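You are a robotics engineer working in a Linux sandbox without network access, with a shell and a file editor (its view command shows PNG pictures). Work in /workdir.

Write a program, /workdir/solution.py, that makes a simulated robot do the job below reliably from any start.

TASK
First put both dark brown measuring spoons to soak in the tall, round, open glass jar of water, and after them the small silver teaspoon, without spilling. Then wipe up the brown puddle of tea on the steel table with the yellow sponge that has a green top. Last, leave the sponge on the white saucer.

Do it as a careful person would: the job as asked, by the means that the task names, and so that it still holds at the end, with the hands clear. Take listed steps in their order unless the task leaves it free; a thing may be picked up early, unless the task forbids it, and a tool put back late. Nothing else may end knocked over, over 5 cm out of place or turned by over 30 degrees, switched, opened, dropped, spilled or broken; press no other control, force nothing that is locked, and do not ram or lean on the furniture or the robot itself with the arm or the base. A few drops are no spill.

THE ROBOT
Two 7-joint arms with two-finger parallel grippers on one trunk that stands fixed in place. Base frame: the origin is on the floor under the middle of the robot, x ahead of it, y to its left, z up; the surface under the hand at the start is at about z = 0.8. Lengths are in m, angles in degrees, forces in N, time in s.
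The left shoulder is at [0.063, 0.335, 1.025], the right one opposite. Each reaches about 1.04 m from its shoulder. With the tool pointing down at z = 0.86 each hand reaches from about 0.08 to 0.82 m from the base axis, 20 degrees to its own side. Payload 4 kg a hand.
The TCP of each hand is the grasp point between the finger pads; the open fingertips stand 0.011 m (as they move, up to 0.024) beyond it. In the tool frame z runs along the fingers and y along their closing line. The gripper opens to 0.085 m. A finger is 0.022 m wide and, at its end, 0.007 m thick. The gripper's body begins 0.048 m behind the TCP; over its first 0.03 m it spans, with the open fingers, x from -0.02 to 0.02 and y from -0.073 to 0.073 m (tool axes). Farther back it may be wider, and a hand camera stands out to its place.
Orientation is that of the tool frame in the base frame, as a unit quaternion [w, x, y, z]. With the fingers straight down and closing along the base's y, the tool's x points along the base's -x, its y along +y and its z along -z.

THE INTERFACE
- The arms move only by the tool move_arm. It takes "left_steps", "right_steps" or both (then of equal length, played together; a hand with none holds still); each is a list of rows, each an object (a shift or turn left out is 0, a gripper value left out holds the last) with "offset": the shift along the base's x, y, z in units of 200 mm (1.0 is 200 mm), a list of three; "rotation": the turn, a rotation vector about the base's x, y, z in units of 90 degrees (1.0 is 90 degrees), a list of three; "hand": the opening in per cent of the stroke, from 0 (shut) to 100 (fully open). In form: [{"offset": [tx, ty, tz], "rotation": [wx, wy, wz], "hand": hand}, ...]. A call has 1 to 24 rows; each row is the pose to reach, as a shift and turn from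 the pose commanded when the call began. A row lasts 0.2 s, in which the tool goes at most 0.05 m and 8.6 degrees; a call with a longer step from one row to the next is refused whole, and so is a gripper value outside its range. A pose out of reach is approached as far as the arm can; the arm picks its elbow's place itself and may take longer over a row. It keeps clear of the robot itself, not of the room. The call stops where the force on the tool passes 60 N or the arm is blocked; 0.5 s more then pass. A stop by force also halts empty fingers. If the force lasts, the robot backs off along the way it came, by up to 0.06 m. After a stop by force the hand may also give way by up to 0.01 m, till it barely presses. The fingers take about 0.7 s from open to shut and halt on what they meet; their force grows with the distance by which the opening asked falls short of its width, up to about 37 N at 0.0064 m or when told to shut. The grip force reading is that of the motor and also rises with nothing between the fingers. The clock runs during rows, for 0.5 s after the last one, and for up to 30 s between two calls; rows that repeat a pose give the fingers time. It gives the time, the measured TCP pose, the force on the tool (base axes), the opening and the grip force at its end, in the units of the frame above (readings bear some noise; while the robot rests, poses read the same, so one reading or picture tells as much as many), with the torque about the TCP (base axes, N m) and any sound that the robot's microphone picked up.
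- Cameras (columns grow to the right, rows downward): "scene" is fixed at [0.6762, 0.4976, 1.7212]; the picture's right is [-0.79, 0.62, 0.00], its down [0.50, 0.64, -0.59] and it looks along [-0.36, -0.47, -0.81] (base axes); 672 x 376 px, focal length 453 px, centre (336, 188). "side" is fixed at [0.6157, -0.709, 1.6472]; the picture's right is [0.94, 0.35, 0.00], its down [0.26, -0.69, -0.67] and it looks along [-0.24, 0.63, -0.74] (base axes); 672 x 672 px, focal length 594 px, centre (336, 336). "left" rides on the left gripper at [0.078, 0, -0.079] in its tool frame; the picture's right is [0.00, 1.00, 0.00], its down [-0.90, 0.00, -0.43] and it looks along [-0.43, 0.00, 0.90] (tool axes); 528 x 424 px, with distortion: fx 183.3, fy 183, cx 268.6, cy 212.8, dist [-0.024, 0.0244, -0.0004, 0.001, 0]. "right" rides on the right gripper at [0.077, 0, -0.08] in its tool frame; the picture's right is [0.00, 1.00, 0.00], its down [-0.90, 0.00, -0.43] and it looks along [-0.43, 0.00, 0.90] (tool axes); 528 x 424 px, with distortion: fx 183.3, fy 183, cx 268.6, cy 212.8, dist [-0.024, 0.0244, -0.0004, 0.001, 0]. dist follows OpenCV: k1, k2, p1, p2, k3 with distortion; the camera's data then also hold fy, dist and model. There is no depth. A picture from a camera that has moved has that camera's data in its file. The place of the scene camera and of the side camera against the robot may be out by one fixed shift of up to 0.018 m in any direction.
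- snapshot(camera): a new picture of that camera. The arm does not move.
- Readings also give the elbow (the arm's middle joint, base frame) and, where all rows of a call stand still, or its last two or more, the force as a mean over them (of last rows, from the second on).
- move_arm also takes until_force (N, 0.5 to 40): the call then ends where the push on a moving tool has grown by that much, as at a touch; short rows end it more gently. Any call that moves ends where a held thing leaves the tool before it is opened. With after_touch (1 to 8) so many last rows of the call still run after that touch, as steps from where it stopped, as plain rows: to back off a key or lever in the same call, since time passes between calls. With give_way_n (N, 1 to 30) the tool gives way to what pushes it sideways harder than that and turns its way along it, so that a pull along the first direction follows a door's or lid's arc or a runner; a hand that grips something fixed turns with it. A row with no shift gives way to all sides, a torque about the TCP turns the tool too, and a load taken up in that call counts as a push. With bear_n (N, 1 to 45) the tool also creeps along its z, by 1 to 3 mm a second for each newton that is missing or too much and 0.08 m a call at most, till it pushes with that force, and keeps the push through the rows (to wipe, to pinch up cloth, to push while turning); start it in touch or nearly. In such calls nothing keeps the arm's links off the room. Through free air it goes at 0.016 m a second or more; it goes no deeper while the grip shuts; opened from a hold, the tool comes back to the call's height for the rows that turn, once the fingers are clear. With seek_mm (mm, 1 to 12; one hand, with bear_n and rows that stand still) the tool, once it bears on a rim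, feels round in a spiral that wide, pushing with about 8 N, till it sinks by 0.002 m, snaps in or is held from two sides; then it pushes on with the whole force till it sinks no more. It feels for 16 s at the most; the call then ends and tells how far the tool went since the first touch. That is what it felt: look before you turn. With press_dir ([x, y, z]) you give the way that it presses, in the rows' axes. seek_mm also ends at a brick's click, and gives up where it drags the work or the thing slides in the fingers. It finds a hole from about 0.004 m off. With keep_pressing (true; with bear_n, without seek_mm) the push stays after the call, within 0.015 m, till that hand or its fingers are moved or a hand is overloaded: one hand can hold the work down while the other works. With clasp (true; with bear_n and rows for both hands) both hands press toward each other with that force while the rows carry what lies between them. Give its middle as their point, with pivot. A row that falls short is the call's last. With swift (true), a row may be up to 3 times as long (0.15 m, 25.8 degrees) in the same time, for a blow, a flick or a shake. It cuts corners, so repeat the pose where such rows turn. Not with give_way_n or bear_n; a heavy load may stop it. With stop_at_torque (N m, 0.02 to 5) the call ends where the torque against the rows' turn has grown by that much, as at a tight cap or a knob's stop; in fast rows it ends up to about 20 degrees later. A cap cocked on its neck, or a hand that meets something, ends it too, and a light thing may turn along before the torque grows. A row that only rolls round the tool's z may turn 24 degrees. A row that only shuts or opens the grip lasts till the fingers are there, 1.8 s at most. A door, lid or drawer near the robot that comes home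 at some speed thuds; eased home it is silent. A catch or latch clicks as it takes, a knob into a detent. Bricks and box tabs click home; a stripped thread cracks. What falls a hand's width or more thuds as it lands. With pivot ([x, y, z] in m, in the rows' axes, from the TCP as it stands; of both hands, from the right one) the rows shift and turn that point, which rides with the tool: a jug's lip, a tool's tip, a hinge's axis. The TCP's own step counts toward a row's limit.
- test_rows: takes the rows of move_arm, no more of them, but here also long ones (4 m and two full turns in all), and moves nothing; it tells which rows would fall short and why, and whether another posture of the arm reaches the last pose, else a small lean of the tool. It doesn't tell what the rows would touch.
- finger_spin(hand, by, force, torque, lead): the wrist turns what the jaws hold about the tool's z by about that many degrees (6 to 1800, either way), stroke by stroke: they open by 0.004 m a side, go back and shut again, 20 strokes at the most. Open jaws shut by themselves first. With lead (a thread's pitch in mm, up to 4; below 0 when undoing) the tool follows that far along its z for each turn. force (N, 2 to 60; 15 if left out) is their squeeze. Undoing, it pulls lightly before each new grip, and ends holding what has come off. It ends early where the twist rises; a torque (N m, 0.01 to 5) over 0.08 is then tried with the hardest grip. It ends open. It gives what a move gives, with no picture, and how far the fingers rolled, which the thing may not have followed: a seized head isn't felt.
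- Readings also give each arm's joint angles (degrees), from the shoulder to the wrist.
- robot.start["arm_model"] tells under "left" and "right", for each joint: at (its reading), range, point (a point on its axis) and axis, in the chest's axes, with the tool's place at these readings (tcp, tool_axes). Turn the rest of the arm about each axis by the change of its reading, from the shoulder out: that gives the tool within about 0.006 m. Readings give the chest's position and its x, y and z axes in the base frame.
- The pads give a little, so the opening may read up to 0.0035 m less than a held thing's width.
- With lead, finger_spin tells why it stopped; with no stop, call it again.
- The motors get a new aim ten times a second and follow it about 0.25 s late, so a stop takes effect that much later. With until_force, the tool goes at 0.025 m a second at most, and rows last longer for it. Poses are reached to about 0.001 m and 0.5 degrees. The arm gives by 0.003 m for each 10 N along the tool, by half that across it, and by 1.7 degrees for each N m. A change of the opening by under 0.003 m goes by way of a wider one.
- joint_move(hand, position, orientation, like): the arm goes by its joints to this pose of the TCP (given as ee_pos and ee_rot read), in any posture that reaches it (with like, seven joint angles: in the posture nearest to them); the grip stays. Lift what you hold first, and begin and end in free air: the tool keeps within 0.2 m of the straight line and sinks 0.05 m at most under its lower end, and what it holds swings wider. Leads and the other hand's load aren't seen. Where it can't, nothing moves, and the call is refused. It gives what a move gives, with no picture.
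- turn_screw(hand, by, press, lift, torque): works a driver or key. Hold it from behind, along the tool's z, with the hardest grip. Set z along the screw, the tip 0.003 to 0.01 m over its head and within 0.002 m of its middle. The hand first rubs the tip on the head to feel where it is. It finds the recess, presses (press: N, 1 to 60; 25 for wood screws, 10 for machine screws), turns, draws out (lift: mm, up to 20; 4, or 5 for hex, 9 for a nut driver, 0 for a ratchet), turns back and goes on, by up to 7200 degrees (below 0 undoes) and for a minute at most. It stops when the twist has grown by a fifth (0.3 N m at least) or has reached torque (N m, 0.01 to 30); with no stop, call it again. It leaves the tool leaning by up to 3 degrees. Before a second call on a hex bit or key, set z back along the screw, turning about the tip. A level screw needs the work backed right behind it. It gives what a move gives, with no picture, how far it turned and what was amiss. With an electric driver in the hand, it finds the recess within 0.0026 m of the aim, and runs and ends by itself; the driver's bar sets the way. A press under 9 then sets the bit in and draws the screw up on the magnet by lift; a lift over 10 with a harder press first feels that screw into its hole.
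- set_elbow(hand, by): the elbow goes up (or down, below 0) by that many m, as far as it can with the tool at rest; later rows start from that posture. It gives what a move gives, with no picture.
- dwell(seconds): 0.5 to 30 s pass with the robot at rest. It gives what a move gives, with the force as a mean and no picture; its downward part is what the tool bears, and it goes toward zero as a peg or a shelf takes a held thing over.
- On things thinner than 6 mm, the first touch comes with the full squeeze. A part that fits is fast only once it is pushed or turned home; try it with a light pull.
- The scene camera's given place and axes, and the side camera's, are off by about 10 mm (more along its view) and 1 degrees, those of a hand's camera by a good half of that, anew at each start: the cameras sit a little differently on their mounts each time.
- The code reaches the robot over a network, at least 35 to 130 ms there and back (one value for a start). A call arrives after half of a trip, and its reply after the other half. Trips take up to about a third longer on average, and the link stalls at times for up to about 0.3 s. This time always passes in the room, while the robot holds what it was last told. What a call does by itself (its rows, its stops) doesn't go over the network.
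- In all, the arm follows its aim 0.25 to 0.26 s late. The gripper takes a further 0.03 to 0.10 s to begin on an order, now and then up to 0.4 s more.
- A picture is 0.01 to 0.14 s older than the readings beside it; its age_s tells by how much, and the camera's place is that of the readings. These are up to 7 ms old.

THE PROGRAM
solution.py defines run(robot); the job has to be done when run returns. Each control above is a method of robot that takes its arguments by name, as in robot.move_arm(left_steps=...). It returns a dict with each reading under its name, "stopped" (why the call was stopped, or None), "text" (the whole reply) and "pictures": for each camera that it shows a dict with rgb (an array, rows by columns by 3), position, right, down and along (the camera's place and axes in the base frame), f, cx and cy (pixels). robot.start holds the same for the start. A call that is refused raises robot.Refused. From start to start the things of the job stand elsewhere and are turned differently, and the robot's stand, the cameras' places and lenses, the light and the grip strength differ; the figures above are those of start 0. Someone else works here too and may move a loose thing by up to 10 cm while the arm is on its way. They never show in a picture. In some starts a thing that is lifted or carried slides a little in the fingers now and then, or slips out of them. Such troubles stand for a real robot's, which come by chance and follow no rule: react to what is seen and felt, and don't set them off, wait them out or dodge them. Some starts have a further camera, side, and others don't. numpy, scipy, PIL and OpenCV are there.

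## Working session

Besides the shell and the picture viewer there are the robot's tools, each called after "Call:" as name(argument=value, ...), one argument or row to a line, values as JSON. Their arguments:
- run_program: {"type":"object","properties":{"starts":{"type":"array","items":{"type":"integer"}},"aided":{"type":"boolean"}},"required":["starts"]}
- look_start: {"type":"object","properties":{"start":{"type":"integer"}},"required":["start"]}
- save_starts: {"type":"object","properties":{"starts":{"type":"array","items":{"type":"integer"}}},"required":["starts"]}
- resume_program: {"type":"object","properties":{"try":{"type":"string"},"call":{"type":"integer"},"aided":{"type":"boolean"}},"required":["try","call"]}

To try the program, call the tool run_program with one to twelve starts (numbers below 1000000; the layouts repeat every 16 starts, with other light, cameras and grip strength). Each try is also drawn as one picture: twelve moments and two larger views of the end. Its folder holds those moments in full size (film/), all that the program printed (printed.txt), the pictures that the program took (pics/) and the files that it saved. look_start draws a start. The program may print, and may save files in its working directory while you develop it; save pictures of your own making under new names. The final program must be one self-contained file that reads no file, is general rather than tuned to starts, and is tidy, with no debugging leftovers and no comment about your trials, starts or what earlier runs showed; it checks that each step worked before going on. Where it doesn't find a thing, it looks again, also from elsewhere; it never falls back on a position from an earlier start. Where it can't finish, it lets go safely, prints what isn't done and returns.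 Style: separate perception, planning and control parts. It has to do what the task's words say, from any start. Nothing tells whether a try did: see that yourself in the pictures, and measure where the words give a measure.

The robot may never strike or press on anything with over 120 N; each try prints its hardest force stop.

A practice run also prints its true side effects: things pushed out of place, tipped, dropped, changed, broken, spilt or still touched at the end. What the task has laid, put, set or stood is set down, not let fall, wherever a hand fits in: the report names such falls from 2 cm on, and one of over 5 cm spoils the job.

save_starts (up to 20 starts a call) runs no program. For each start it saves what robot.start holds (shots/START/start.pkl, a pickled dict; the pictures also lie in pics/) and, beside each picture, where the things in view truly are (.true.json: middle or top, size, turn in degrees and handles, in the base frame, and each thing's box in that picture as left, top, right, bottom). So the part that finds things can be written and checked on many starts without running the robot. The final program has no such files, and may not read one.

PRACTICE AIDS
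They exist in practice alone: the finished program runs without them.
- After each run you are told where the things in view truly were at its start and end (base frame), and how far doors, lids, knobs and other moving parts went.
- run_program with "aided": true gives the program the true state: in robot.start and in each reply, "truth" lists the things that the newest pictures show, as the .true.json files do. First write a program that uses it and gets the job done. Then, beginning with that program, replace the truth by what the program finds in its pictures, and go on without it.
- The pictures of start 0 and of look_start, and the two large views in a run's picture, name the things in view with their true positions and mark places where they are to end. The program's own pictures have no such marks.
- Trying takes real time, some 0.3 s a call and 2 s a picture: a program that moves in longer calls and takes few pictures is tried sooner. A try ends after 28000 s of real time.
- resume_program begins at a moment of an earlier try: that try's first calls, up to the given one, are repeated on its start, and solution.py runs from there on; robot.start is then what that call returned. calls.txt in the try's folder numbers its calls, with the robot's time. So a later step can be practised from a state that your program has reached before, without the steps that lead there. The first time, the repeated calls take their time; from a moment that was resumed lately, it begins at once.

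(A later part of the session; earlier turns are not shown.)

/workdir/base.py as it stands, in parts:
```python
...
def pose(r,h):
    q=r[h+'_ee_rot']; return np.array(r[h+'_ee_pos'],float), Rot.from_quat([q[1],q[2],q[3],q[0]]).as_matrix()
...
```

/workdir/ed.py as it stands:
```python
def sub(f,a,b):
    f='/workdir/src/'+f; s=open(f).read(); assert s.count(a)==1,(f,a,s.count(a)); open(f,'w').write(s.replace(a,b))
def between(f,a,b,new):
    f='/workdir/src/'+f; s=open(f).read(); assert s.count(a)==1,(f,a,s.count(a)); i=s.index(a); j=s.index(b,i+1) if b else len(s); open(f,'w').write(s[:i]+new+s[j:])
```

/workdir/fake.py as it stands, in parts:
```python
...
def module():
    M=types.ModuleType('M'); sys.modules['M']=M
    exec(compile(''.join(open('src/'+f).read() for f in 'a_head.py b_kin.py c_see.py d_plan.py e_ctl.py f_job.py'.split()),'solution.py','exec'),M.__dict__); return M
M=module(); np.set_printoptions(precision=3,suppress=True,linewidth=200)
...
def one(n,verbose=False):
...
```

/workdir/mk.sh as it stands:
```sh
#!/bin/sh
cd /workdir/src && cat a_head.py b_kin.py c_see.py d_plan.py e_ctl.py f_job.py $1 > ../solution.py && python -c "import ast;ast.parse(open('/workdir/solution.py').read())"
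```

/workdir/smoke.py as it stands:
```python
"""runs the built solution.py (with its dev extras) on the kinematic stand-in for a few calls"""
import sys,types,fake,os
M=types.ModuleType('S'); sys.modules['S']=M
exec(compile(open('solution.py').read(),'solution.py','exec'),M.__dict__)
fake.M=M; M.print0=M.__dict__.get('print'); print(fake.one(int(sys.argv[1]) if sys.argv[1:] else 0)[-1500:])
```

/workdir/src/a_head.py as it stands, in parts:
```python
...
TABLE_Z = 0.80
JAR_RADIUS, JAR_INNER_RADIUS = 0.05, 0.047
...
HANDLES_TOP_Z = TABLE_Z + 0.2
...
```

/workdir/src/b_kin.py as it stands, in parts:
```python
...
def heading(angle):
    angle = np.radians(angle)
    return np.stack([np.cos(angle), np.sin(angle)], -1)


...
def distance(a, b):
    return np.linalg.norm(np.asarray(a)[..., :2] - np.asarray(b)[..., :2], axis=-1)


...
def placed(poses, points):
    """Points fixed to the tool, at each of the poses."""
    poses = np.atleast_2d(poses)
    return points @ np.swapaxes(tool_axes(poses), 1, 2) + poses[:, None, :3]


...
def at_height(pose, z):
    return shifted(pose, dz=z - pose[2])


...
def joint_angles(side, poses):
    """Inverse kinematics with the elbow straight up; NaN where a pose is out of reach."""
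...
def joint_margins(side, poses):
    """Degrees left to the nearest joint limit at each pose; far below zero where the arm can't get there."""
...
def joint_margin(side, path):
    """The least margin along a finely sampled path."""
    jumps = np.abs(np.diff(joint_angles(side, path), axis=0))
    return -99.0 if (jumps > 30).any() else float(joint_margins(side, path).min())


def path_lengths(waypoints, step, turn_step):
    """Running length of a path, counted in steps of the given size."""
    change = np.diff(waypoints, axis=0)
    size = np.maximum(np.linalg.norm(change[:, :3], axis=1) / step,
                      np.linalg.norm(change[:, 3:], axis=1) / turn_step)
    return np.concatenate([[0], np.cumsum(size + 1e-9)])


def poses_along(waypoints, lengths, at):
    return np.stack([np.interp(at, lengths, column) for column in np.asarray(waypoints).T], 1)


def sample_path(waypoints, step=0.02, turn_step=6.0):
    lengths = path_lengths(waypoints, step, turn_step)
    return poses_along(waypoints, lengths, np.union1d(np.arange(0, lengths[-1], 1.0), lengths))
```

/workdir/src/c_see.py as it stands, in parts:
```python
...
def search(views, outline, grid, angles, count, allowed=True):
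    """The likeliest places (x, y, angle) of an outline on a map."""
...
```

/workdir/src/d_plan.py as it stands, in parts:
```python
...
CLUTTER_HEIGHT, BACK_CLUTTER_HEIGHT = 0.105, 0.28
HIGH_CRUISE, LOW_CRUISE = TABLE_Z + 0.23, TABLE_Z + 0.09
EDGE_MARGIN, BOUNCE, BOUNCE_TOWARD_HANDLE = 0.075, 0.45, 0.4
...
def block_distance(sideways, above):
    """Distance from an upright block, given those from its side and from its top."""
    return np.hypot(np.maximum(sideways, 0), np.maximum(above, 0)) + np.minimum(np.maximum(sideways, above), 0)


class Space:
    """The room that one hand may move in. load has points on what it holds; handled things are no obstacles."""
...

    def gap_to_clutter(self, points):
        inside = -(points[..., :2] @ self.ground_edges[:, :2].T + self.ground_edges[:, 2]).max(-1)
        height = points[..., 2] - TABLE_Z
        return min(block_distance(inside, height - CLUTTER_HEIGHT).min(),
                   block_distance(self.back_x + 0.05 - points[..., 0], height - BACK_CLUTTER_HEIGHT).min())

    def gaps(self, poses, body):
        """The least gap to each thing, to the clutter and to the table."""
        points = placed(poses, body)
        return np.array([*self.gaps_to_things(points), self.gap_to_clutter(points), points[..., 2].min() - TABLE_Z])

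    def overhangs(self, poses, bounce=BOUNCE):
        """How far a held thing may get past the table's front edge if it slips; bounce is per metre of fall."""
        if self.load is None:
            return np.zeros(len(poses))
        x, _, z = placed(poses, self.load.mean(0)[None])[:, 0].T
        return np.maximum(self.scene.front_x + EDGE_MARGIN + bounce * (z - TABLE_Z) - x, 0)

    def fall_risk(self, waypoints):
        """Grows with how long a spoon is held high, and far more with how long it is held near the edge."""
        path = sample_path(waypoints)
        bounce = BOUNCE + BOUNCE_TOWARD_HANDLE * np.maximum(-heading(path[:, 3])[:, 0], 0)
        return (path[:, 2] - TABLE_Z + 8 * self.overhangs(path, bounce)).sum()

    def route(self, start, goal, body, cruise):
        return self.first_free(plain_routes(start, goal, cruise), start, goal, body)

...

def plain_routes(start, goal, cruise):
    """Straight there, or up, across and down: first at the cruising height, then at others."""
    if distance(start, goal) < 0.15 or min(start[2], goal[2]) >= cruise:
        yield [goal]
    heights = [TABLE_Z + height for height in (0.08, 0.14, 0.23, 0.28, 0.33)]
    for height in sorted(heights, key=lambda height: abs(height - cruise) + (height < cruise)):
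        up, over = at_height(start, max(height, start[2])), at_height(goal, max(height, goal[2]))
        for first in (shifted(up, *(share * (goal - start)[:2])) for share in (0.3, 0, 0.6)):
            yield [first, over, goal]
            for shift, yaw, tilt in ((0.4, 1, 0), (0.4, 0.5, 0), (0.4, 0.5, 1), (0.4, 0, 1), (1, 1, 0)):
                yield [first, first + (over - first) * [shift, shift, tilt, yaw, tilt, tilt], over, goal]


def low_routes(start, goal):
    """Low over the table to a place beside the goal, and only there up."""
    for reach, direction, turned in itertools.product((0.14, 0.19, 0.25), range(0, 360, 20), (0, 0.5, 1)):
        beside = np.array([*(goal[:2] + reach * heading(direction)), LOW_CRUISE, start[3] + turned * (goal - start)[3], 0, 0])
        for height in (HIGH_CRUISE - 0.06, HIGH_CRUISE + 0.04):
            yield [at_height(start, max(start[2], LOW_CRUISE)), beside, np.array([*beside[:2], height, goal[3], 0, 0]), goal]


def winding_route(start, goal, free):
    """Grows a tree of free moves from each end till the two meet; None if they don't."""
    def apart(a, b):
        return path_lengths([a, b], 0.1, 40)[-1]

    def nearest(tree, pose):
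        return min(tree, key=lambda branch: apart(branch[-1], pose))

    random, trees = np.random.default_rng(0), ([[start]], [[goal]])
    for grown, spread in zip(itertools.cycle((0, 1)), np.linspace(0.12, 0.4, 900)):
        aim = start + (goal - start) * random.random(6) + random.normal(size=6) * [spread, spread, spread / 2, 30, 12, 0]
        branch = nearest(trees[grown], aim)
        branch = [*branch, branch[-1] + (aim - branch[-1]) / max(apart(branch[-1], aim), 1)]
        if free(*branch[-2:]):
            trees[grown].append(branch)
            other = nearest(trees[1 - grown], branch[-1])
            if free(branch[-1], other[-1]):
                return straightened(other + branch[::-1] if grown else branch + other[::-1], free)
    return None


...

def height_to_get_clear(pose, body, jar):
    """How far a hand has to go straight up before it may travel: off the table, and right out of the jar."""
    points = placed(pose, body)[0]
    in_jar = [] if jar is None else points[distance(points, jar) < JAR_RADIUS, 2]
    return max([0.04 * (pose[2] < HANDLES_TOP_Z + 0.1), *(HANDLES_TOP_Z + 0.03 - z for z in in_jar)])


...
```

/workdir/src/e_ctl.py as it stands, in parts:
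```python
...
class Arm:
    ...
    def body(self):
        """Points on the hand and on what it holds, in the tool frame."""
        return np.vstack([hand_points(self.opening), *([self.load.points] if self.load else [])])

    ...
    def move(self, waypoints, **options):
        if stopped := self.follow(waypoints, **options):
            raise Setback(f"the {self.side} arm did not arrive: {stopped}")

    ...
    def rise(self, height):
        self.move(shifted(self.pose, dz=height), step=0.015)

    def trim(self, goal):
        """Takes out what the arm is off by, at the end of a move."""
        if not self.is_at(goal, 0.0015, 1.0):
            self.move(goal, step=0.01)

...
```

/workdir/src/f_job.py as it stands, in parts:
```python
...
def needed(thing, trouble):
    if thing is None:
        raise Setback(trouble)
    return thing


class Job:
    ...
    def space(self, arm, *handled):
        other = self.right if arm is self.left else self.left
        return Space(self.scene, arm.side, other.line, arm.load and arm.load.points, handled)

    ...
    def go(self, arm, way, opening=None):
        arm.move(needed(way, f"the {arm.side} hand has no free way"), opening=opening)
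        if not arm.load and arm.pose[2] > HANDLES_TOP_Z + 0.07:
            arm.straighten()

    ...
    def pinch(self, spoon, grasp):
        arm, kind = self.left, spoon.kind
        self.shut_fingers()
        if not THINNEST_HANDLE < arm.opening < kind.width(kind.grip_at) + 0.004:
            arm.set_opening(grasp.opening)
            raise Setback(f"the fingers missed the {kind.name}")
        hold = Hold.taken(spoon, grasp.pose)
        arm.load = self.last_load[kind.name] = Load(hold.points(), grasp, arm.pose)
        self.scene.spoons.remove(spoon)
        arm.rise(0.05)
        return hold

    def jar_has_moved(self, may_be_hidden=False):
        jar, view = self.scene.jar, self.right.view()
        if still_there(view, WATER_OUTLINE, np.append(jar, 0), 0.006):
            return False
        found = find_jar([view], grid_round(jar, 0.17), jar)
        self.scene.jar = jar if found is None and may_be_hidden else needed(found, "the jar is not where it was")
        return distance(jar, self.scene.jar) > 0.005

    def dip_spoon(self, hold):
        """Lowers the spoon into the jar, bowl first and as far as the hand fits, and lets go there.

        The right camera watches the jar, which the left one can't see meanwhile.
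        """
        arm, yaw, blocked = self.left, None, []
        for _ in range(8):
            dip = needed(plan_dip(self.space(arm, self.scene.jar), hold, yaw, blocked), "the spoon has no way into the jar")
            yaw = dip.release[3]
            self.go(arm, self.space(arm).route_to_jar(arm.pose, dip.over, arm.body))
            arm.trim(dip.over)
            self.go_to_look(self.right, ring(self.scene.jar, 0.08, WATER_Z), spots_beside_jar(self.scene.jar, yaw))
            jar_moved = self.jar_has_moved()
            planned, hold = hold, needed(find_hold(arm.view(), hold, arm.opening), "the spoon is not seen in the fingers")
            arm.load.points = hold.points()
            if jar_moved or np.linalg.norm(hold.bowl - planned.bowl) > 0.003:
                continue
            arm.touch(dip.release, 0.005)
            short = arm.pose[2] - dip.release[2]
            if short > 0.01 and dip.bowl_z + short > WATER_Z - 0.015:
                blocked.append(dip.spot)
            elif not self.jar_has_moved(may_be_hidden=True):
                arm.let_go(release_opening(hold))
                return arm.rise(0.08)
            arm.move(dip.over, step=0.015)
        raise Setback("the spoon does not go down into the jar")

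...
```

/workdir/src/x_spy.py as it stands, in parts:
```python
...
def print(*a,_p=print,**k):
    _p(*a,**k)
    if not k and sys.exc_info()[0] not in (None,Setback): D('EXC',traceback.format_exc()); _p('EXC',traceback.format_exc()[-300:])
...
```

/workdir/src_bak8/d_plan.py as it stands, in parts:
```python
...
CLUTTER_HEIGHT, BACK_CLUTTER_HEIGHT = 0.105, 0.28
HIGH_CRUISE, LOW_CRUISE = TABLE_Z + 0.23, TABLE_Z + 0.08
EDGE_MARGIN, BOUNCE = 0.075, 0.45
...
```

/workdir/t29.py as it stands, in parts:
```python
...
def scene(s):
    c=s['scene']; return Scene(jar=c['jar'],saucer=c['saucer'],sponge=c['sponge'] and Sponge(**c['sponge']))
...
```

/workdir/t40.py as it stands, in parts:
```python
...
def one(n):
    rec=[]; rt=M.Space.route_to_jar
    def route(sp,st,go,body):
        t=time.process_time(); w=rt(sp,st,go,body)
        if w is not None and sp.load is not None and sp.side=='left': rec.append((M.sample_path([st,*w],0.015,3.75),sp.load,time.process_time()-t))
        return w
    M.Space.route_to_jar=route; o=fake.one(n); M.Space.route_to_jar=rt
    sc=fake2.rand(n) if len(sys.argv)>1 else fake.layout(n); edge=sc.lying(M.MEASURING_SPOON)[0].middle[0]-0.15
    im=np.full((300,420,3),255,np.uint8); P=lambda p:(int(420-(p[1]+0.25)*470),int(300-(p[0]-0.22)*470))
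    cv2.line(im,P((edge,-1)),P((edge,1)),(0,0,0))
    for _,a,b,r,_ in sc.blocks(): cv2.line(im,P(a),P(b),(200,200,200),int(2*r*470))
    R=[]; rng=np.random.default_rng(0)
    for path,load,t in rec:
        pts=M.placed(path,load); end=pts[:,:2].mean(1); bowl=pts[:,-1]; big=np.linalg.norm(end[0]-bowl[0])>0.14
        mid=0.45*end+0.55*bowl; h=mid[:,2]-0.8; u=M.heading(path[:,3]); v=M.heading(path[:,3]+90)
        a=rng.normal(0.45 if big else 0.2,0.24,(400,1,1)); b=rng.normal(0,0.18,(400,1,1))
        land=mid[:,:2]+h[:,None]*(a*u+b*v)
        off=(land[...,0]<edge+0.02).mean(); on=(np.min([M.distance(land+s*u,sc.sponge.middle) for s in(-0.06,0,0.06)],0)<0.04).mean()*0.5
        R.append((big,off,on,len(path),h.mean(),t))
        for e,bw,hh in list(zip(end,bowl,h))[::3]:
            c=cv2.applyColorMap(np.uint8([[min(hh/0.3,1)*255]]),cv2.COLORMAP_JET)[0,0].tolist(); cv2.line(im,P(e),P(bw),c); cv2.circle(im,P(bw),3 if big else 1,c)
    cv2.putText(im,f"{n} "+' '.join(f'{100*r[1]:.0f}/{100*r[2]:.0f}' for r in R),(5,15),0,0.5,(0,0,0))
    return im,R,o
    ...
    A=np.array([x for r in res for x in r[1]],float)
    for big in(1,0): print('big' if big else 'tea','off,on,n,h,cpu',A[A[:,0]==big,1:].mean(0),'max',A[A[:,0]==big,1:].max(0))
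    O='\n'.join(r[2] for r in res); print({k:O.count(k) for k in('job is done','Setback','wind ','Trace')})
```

View /workdir/v/a.png

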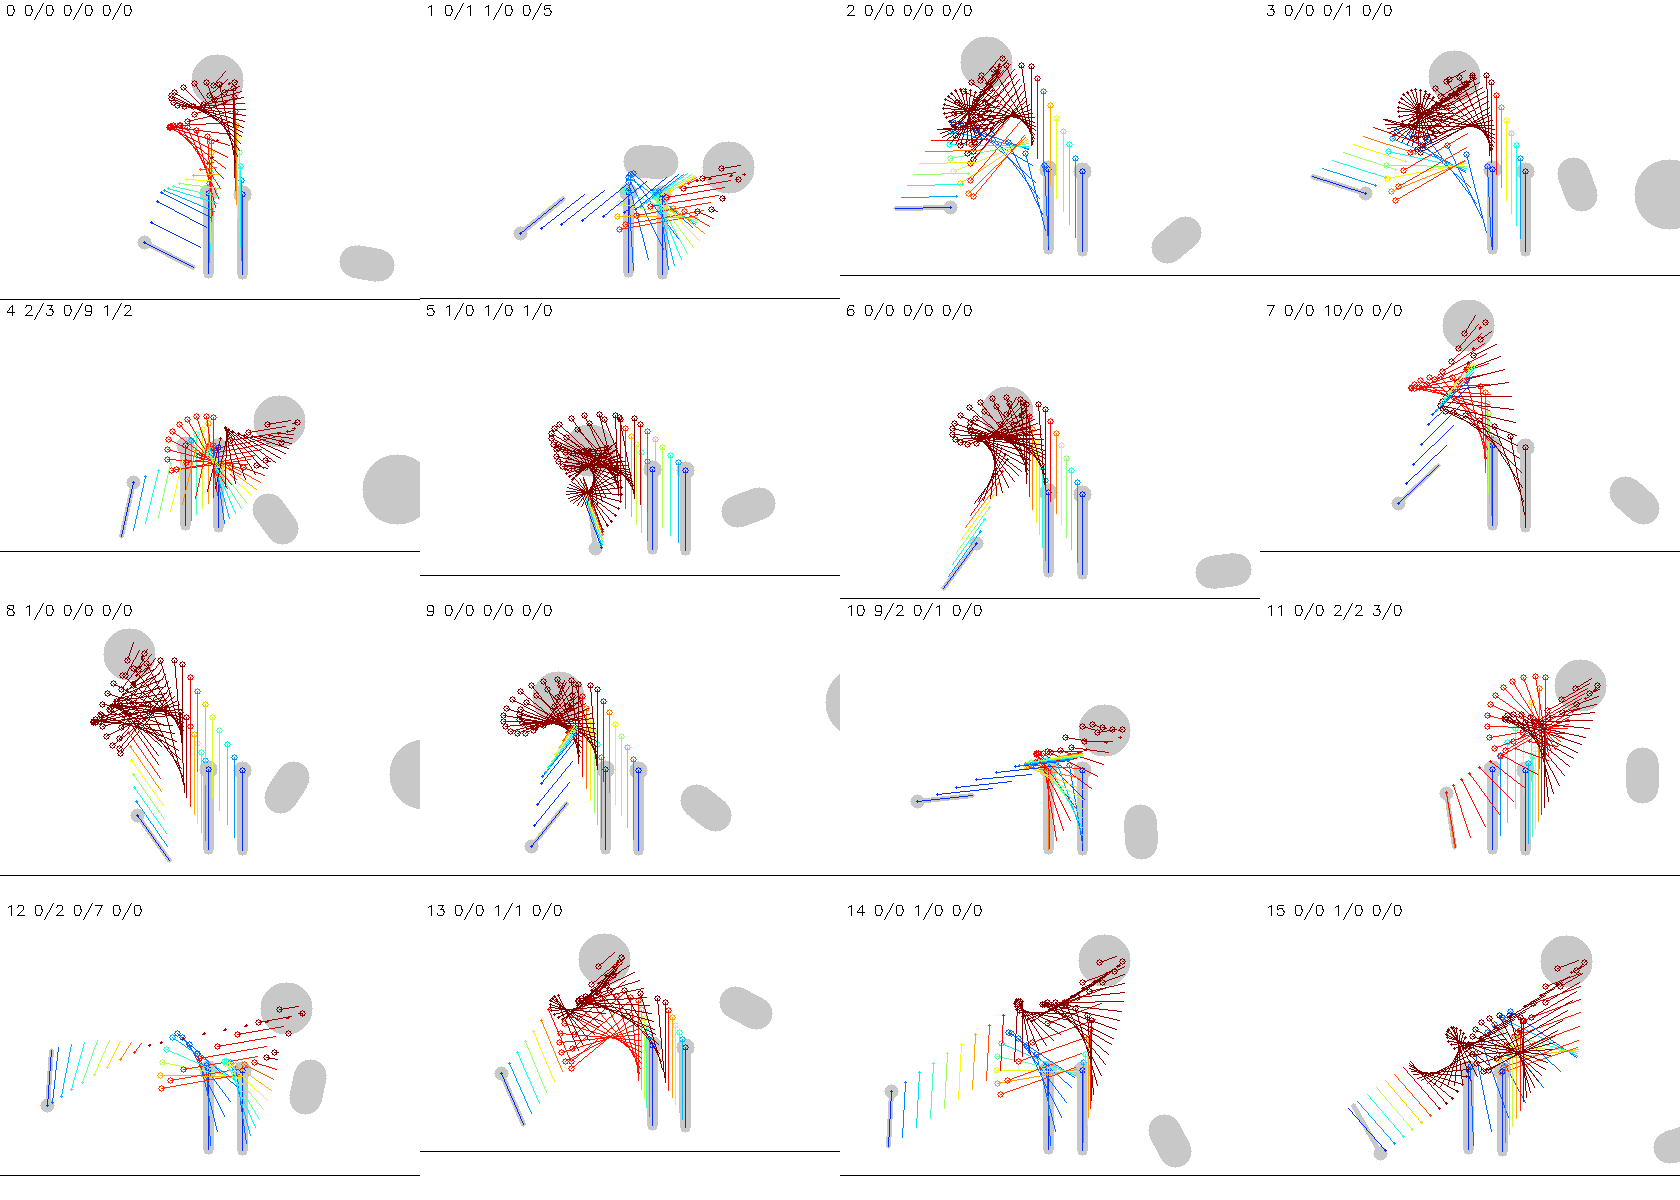

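```bash
cd /workdir && cat > t42.py <<'E'
import fake,sys,collections,numpy as np
M=fake.M; rt=M.Space.route_to_jar
def route(sp,st,go,body):
    lg=np.minimum(0.025,np.minimum(sp.gaps(st,body),sp.gaps(go,body))-0.003); mo=sp.overhangs([st,go]).max()+0.08
    def why(a,b):
        p=M.sample_path([a,b])
        if M.joint_margin('left',p)<0:
            q=M.joint_angles('left',p); m=np.minimum(q-M.JOINT_LOW,M.JOINT_HIGH-q); m[:,2]=99; return f'j{np.nanmin(m,0).argmin()+1}'
        if sp.overhangs(p).max()>mo: return 'over'
        bad=np.flatnonzero(sp.gaps(p,body)<lg); return None if not len(bad) else 'jar' if bad[0]==0 else 'clutter' if bad[0]==len(lg)-2 else f'b{bad[0]}'
    C=collections.Counter()
    for r in M.low_routes(st,go):
        w=[st,*r]; C[next((f'{i}:{x}' for i in range(len(r)) if (x:=why(w[i],w[i+1]))),'ok')]+=1
    w=rt(sp,st,go,body); print('  ',st,go,M.joint_angles('left',go).round(),'\n      ',dict(C.most_common()),'risk %.1f'%sp.fall_risk([st,*w])); return w
M.Space.route_to_jar=route
for n in map(int,sys.argv[1:]): print(n); fake.one(n)
E
python t42.py 4 7 10 13 8
```

```text
4
   [  0.402   0.249   0.872 180.     -0.      0.   ] [  0.6     0.049   1.177 280.     75.877   0.   ] [[ -2.  29.   0.  87. -81.  77. -66.]] 
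       {'1:j4': 114, '1:clutter': 88, '1:jar': 82, '2:over': 21, '3:jar': 12, '2:clutter': 3, '1:over': 2, '2:jar': 1, '2:j4': 1} risk 17.3
   [  0.399   0.178   0.872 180.      0.      0.   ] [  0.594   0.039   1.181 280.     92.877   0.   ] [[ -2.  35.   0.  96. -98.  86. -49.]] 
       {'1:j4': 108, '1:jar': 98, '1:clutter': 58, '3:jar': 31, '2:over': 24, '2:clutter': 2, '1:over': 2, '2:j4': 1} risk 9.2
   [  0.409   0.373   0.873 167.     -0.      0.   ] [  0.581   0.041   1.096 280.     91.525   0.   ] [[ -2.  42.   0. 102. -97.  86. -37.]] 
       {'1:j4': 108, '1:jar': 66, '3:jar': 66, '1:clutter': 46, '2:over': 31, '2:jar': 2, '2:clutter': 2, '1:over': 2, '2:j4': 1} risk 30.5
7
   [  0.402   0.149   0.872 180.     -0.      0.   ] [  0.806   0.2     1.177 330.     75.877   0.   ] [[  -2.   29.    0.   87. -106.   33.  -63.]] 
       {'1:j4': 210, '1:clutter': 52, '1:j7': 24, '1:jar': 22, '2:j7': 15, '2:j4': 1} risk 13.8
   [  0.399   0.078   0.872 180.      0.      0.   ] [  0.799   0.176   1.181 310.     87.877   0.   ] [[  -9.   40.    0.   79. -104.   62.  -58.]] 
       {'1:j4': 202, '1:clutter': 52, '1:jar': 30, '3:jar': 21, '2:j4': 5, '2:j7': 4, '1:j7': 4, '2:jar': 3, '2:clutter': 3} risk 32.9
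   [  0.468   0.304   0.873 314.     -0.      0.   ] [  0.78    0.187   1.096 330.     91.525   0.   ] [[  -1.   40.    0.  105. -144.   62.  -20.]] 
       {'1:j4': 128, '1:j7': 110, '1:clutter': 54, '2:j7': 24, '3:jar': 6, '2:j4': 2} risk 5.9
10
   [  0.352   0.199   0.872 180.     -0.      0.   ] [  0.581   0.079   1.177 280.     75.877   0.   ] [[ -5.  27.   0.  90. -79.  80. -64.]] 
       {'1:jar': 120, '1:j4': 84, '1:clutter': 64, '3:jar': 26, '2:over': 26, 'ok': 2, '2:jar': 1, '2:clutter': 1} risk 22.1
   [  0.349   0.128   0.872 180.     -0.      0.   ] [  0.573   0.067   1.181 290.     92.877   0.   ] [[  -4.   28.    0.  110. -104.   81.  -41.]] 
       {'1:jar': 134, '1:j4': 84, '3:jar': 39, '1:clutter': 36, '2:over': 19, '1:j7': 6, '2:j7': 4, '1:over': 2} risk 9.8
   [  0.435   0.418   0.873 276.     -0.      0.   ] [  0.562   0.071   1.096 280.     91.525   0.   ] [[ -6.  40.   0. 105. -94.  89. -35.]] 
       {'1:jar': 90, '3:jar': 87, '1:j4': 60, '1:clutter': 54, '2:over': 33} risk 6.0
13
   [  0.402   0.149   0.872 180.     -0.      0.   ] [  0.731   0.252   1.177 310.     75.877   0.   ] [[-18.  31.   0.  84. -86.  64. -69.]] 
       {'1:j4': 156, '1:jar': 56, '1:clutter': 54, '3:jar': 30, '2:over': 8, 'ok': 7, '2:j4': 5, '2:jar': 3, '2:j7': 2, '1:j7': 2, '2:clutter': 1} risk 16.8
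   [  0.399   0.078   0.872 180.      0.      0.   ] [  0.725   0.228   1.181 310.     87.877   0.   ] [[ -16.   33.    0.   93. -103.   70.  -52.]] 
       {'1:j4': 156, '1:jar': 62, '1:clutter': 40, '3:jar': 39, '2:over': 8, '2:j7': 6, '2:j4': 4, '2:jar': 4, '1:j7': 4, '2:clutter': 1} risk 22.7
   [  0.432   0.446   0.873 203.     -0.      0.   ] [  0.708   0.242   1.096 310.     91.525   0.   ] [[ -18.   42.    0.  100. -108.   78.  -35.]] 
       {'1:j4': 150, '3:jar': 66, '1:clutter': 60, '1:jar': 22, '2:j7': 8, '1:j7': 6, '2:j4': 5, '2:clutter': 4, '2:over': 3} risk 19.9
8
   [  0.352   0.199   0.872 180.      0.      0.   ] [  0.743   0.368   1.177 340.     75.877   0.   ] [[ -19.   22.    0.   99. -106.   40.  -58.]] 
       {'1:j4': 160, '1:clutter': 74, '1:jar': 48, '1:j7': 26, '2:j7': 13, '2:clutter': 2, '2:j4': 1} risk 18.7
   [  0.349   0.128   0.872 180.     -0.      0.   ] [  0.737   0.346   1.181 320.     87.877   0.   ] [[ -26.   34.    0.   92. -103.   69.  -53.]] 
       {'1:j4': 162, '1:clutter': 72, '1:jar': 46, '3:jar': 28, '2:jar': 4, '1:j7': 4, '2:j4': 3, '2:j7': 3, '2:clutter': 2} risk 18.1
   [  0.349   0.315   0.873 215.     -0.      0.   ] [  0.718   0.357   1.096 320.     91.525   0.   ] [[ -28.   42.    0.   99. -108.   78.  -36.]] 
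       {'1:j4': 148, '1:clutter': 78, '3:jar': 55, '1:jar': 22, '2:j4': 6, '2:j7': 6, '1:j7': 6, '2:clutter': 3} risk 14.8
```

```bash
cd /workdir && for d in runs/01[3-9]* runs/02*; do [ -f $d/dbg.txt ] && grep -E " pinch +l  [3-9] |find_hold" $d/dbg.txt | awk '/pinch/{f=1} /find_hold/{if(f){print}; f=0}'; done | python -c "
import sys,re,numpy as np
m=[];t=[]
for l in sys.stdin:
    x=re.search(r'bowl\[(.*?)\] end\[(.*?)\] ang ([\d.]+)',l)
    if x:
        b,e=(np.array(x.group(i).split(),float) for i in(1,2)); (m if np.linalg.norm(b-e)>0.14 else t).append(round(float(x.group(3))))
import collections
print(sorted(collections.Counter(m).items())); print(sorted(collections.Counter(t).items()))"
```

```text
[(76, 2), (82, 1), (83, 1), (86, 2), (87, 1), (88, 4), (89, 5), (90, 3), (91, 9), (92, 19), (93, 22), (94, 41), (95, 16), (96, 13), (97, 3), (98, 1), (105, 1)]
[(74, 2), (77, 1), (83, 1), (86, 2), (87, 2), (88, 2), (89, 3), (90, 6), (91, 10), (92, 16), (93, 13), (94, 7), (96, 1), (97, 1), (100, 2), (109, 1)]
```

```bash
cd /workdir && cat > /tmp/e.py <<'E'
import sys; sys.path.insert(0,'/workdir')
from ed import *
sub('d_plan.py','TABLE_Z + 0.23, TABLE_Z + 0.09','TABLE_Z + 0.23, TABLE_Z + 0.08')
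between('d_plan.py','    def route(self','def plain_routes','''    def free_test(self, start, goal, body):
        """A function that tells whether a way keeps clear, over the table and within the joints' ranges.

        Where the start or the goal is tight, the way may be as tight.
        """
        most_overhang = self.overhangs([start, goal]).max() + 0.08
        least_margin = min(0.0, joint_margin(self.side, start) - 2, joint_margin(self.side, goal) - 2)
        least_gaps = np.minimum(0.025, np.minimum(self.gaps(start, body), self.gaps(goal, body)) - 0.003)

        def free(*waypoints):
            path = sample_path(waypoints)
            return (joint_margin(self.side, path) >= least_margin and self.overhangs(path).max() <= most_overhang
                    and all((self.gaps(poses, body) >= least_gaps).all() for poses in (path[::4], path)))

        return free

    def route(self, start, goal, body, cruise):
        """Free waypoints from start to goal, or None."""
        if joint_margin(self.side, goal) < -2:
            return None
        free = self.free_test(start, goal, body)
        plain = (waypoints for waypoints in plain_routes(start, goal, cruise) if free(start, *waypoints))
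        return next(plain, None) or winding_route(start, goal, free)

    def route_to_jar(self, start, goal, body):
        """For a held spoon: a route that is bent, bit by bit, to where a fall would do less harm."""
        if (route := self.route(start, goal, body, HIGH_CRUISE)) is None:
            return None

        def cost(waypoints):
            path = sample_path(waypoints)
            return self.fall_risk(waypoints) + 0.05 * np.maximum(10 - joint_margins(self.side, path), 0).sum()

        free, random = self.free_test(start, goal, body), np.random.default_rng(0)
        way = sample_path([start, *route], 0.4, 120)
        for i in random.integers(1, max(len(way) - 1, 2), 2000 * (len(way) > 2)):
            bent = way[i - 1:i + 2].copy()
            bent[1] += random.normal(size=6) * random.random() * [0.04, 0.04, 0.04, 15, 10, 0]
            if cost(bent) < cost(way[i - 1:i + 2]) - 0.01 and free(*bent):
                way[i] = bent[1]
        return way[1:]


''')
between('d_plan.py','def low_routes(','def winding_route(','')
between('d_plan.py','    def fall_risk(','    def free_test','''    def fall_risk(self, waypoints):
        """Grows with how long a spoon is held high, and far more with how long it is held near the edge."""
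        lengths = path_lengths(waypoints, 0.02, 6.0)
        path = poses_along(waypoints, lengths, np.arange(0.02, 1, 0.04) * lengths[-1])
        bounce = BOUNCE + BOUNCE_TOWARD_HANDLE * np.maximum(-heading(path[:, 3])[:, 0], 0)
        return lengths[-1] * np.mean(np.maximum(path[:, 2], LOW_CRUISE + 0.03) - TABLE_Z + 8 * self.overhangs(path, bounce))

''')
E
python /tmp/e.py
python t40.py 100 132; python t40.py
```

```text
big off,on,n,h,cpu [ 0.     0.012 48.844  0.174  1.942] max [ 0.    0.08 60.    0.22  2.71]
tea off,on,n,h,cpu [ 0.     0.004 54.031  0.148  1.672] max [ 0.     0.061 90.     0.19   2.358]
{'job is done': 32, 'Setback': 0, 'wind ': 47, 'Trace': 0}
big off,on,n,h,cpu [ 0.     0.009 47.688  0.177  1.894] max [ 0.     0.066 57.     0.209  3.047]
tea off,on,n,h,cpu [ 0.     0.001 54.562  0.153  1.805] max [ 0.     0.013 95.     0.208  3.138]
{'job is done': 16, 'Setback': 0, 'wind ': 26, 'Trace': 0}
```

View /workdir/v/a.png

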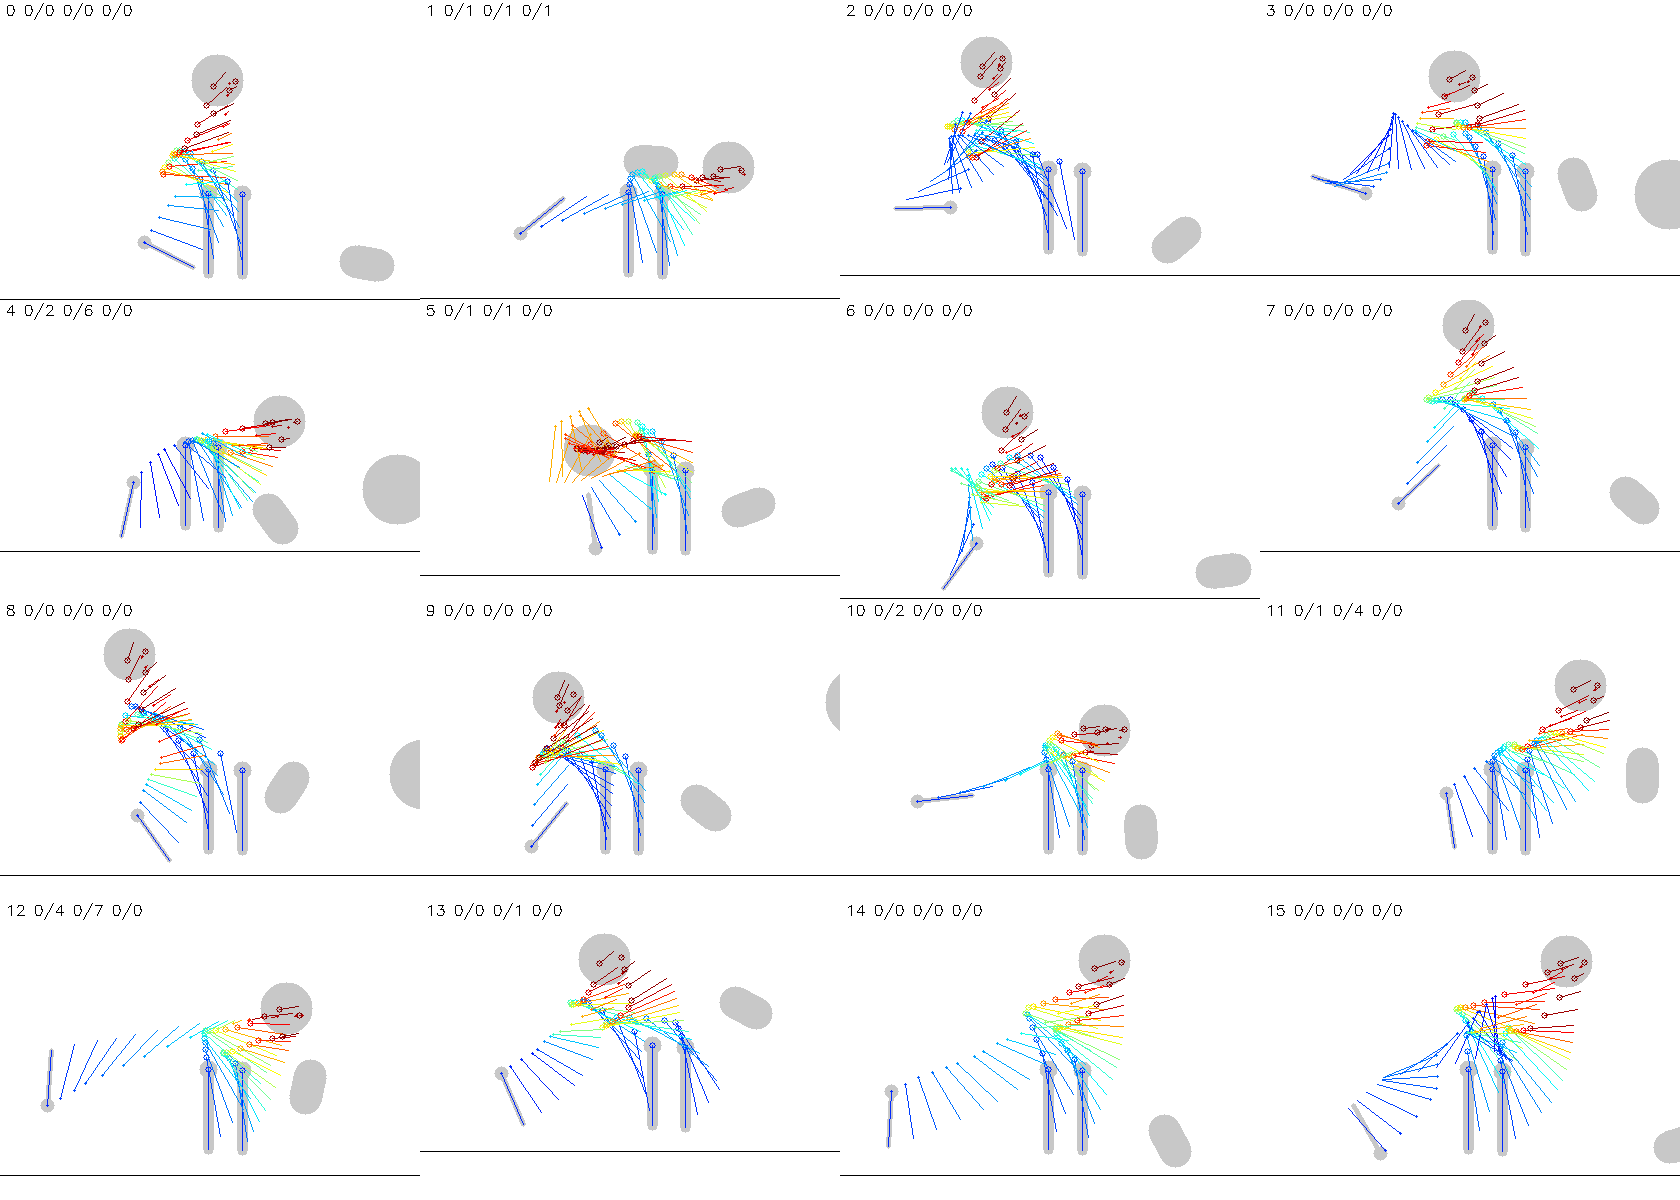

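```bash
cd /workdir && cat > /tmp/e.py <<'E'
import sys; sys.path.insert(0,'/workdir')
from ed import *
between('d_plan.py','    def gap_to_clutter(','    def gaps(','''    def gap_to_clutter(self, points, axis=None):
        inside = -(points[..., :2] @ self.ground_edges[:, :2].T + self.ground_edges[:, 2]).max(-1)
        height = points[..., 2] - TABLE_Z
        return np.minimum(block_distance(inside, height - CLUTTER_HEIGHT),
                          block_distance(self.back_x + 0.05 - points[..., 0], height - BACK_CLUTTER_HEIGHT)).min(axis)

''')
between('d_plan.py','    def fall_risk(','    def free_test','')
between('d_plan.py','    def route_to_jar(','def plain_routes','\n')
sub('d_plan.py','def height_to_get_clear(','''def carrying_risk(space, waypoints, body):
    """Grows with how long a spoon is carried high, and near the table's edge, the jar, the clutter or a joint's limit."""
    lengths = path_lengths(waypoints, 0.02, 6.0)
    path = poses_along(waypoints, lengths, np.arange(0.025, 1, 0.05) * lengths[-1])
    points = placed(path, body[::3])
    to_jar = block_distance(distance(points, space.scene.jar) - JAR_RADIUS, points[..., 2] - HANDLES_TOP_Z).min(1)
    bounce = BOUNCE + BOUNCE_TOWARD_HANDLE * np.maximum(-heading(path[:, 3])[:, 0], 0)
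    risks = [path[:, 2] - TABLE_Z - 0.11, 8 * space.overhangs(path, bounce), 20 * (0.055 - to_jar),
             20 * (0.04 - space.gap_to_clutter(points, axis=1)), (12 - joint_margins(space.side, path)) / 20]
    return lengths[-1] * (0.11 + np.maximum(risks, 0).sum(0).mean())


def carrying_route(space, start, goal, body):
    """A free route for a held spoon, bent bit by bit toward less risk; or None."""
    route = space.route(start, goal, body, HIGH_CRUISE)
    if route is None or len(route) == 1:
        return route
    free, random = space.free_test(start, goal, body), np.random.default_rng(0)
    way = sample_path([start, *route], 0.4, 120)
    for i in random.integers(1, len(way) - 1, 1200):
        corner, bent = way[i - 1:i + 2], way[i - 1:i + 2].copy()
        bent[1] += random.normal(size=6) * random.random() * [0.04, 0.04, 0.04, 15, 10, 0]
        if carrying_risk(space, bent, body) < carrying_risk(space, corner, body) - 0.01 and free(*bent):
            way[i] = bent[1]
    return way[1:]


def height_to_get_clear(''')
sub('f_job.py','''        self.scene.spoons.remove(spoon)
        arm.rise(0.05)
''','''        self.scene.spoons.remove(spoon)
''')
sub('f_job.py','''            self.go(arm, self.space(arm).route_to_jar(arm.pose, dip.over, arm.body))
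            arm.trim(dip.over)
''','''            self.carry_spoon(dip.over)
''')
sub('f_job.py','''    def jar_has_moved(''','''    def carry_spoon(self, goal):
        arm = self.left
        lifted = at_height(arm.pose, max(arm.pose[2], LOW_CRUISE))
        route = needed(carrying_route(self.space(arm), lifted, goal, arm.body), "the spoon has no way to the jar")
        arm.move(lifted, step=0.015)
        arm.move(route)
        arm.trim(goal)

    def jar_has_moved(''')
E
python /tmp/e.py
sed -i 's/M.Space.route_to_jar/M.carrying_route/g' t40.py fake.py
python - <<'E'
s=open('/workdir/t40.py').read()
s=s.replace("sp.load,time.process_time()-t))","sp.load,(time.process_time()-t,*(lambda p:(sp.gaps(p[4:],body)[0],sp.gaps(p[4:],body)[1:].min(),M.joint_margin('left',p[4:]),np.abs(np.diff(M.joint_angles('left',p),axis=0)).max()))(M.sample_path([st,*w]))))) ")
s=s.replace("h.mean(),t))","h.mean(),*t))").replace("'max',A[A[:,0]==big,1:].max(0))","'max',A[A[:,0]==big,1:].max(0),'min jar,other,joint',A[A[:,0]==big,6:9].min(0))")
open('/workdir/t40.py','w').write(s)
E
python t40.py 100 148; python t40.py
```

```text
big off,on,n,h,cpu [ 0.     0.01  51.396  0.193  2.236  0.015  0.056 21.13  10.108] max [ 0.002  0.095 67.     0.255  2.668  0.016  0.121 34.634 21.207] min jar,other,joint [0.015 0.025 9.599]
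tea off,on,n,h,cpu [ 0.     0.005 56.062  0.176  2.023  0.012  0.045 17.342  9.635] max [ 0.     0.073 93.     0.241  2.601  0.013  0.086 33.374 14.247] min jar,other,joint [0.009 0.02  1.214]
{'job is done': 48, 'Setback': 0, 'wind ': 76, 'Trace': 0}
big off,on,n,h,cpu [ 0.     0.008 49.281  0.196  2.268  0.015  0.052 21.707 11.026] max [ 0.     0.061 60.     0.245  2.677  0.016  0.089 31.226 19.347] min jar,other,joint [ 0.015  0.027 12.101]
tea off,on,n,h,cpu [ 0.     0.003 56.625  0.179  2.062  0.013  0.046 18.649  9.879] max [ 0.     0.024 98.     0.25   2.513  0.013  0.064 31.164 13.318] min jar,other,joint [0.013 0.027 5.283]
{'job is done': 16, 'Setback': 0, 'wind ': 26, 'Trace': 0}
```

View /workdir/v/a.png

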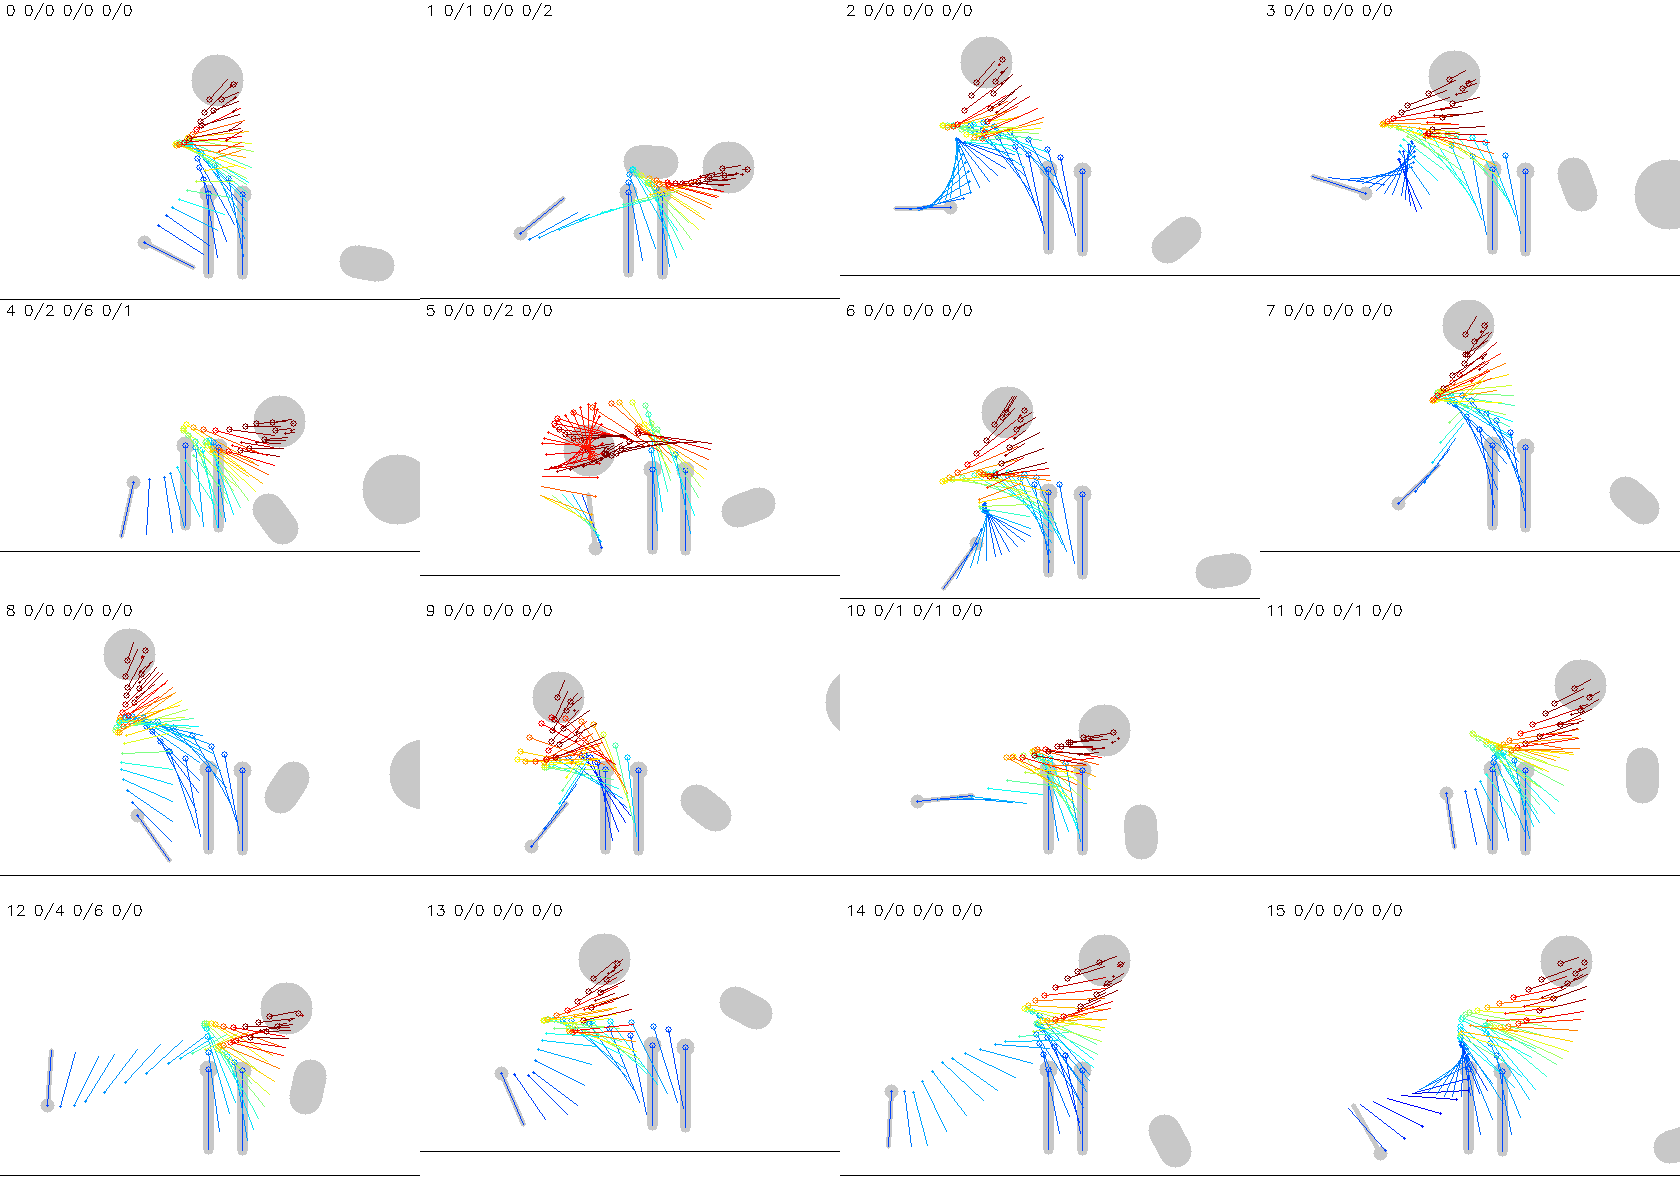

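```bash
cd /workdir && ./mk.sh x_spy.py && python smoke.py 2>&1 | tail -3
```

```text
  carry over 0.012 max 0.012 end -0.244 mean+ 0.000 n 30 top 1.11 1.8s
  The job is done.
  t 232.79999999999993
```

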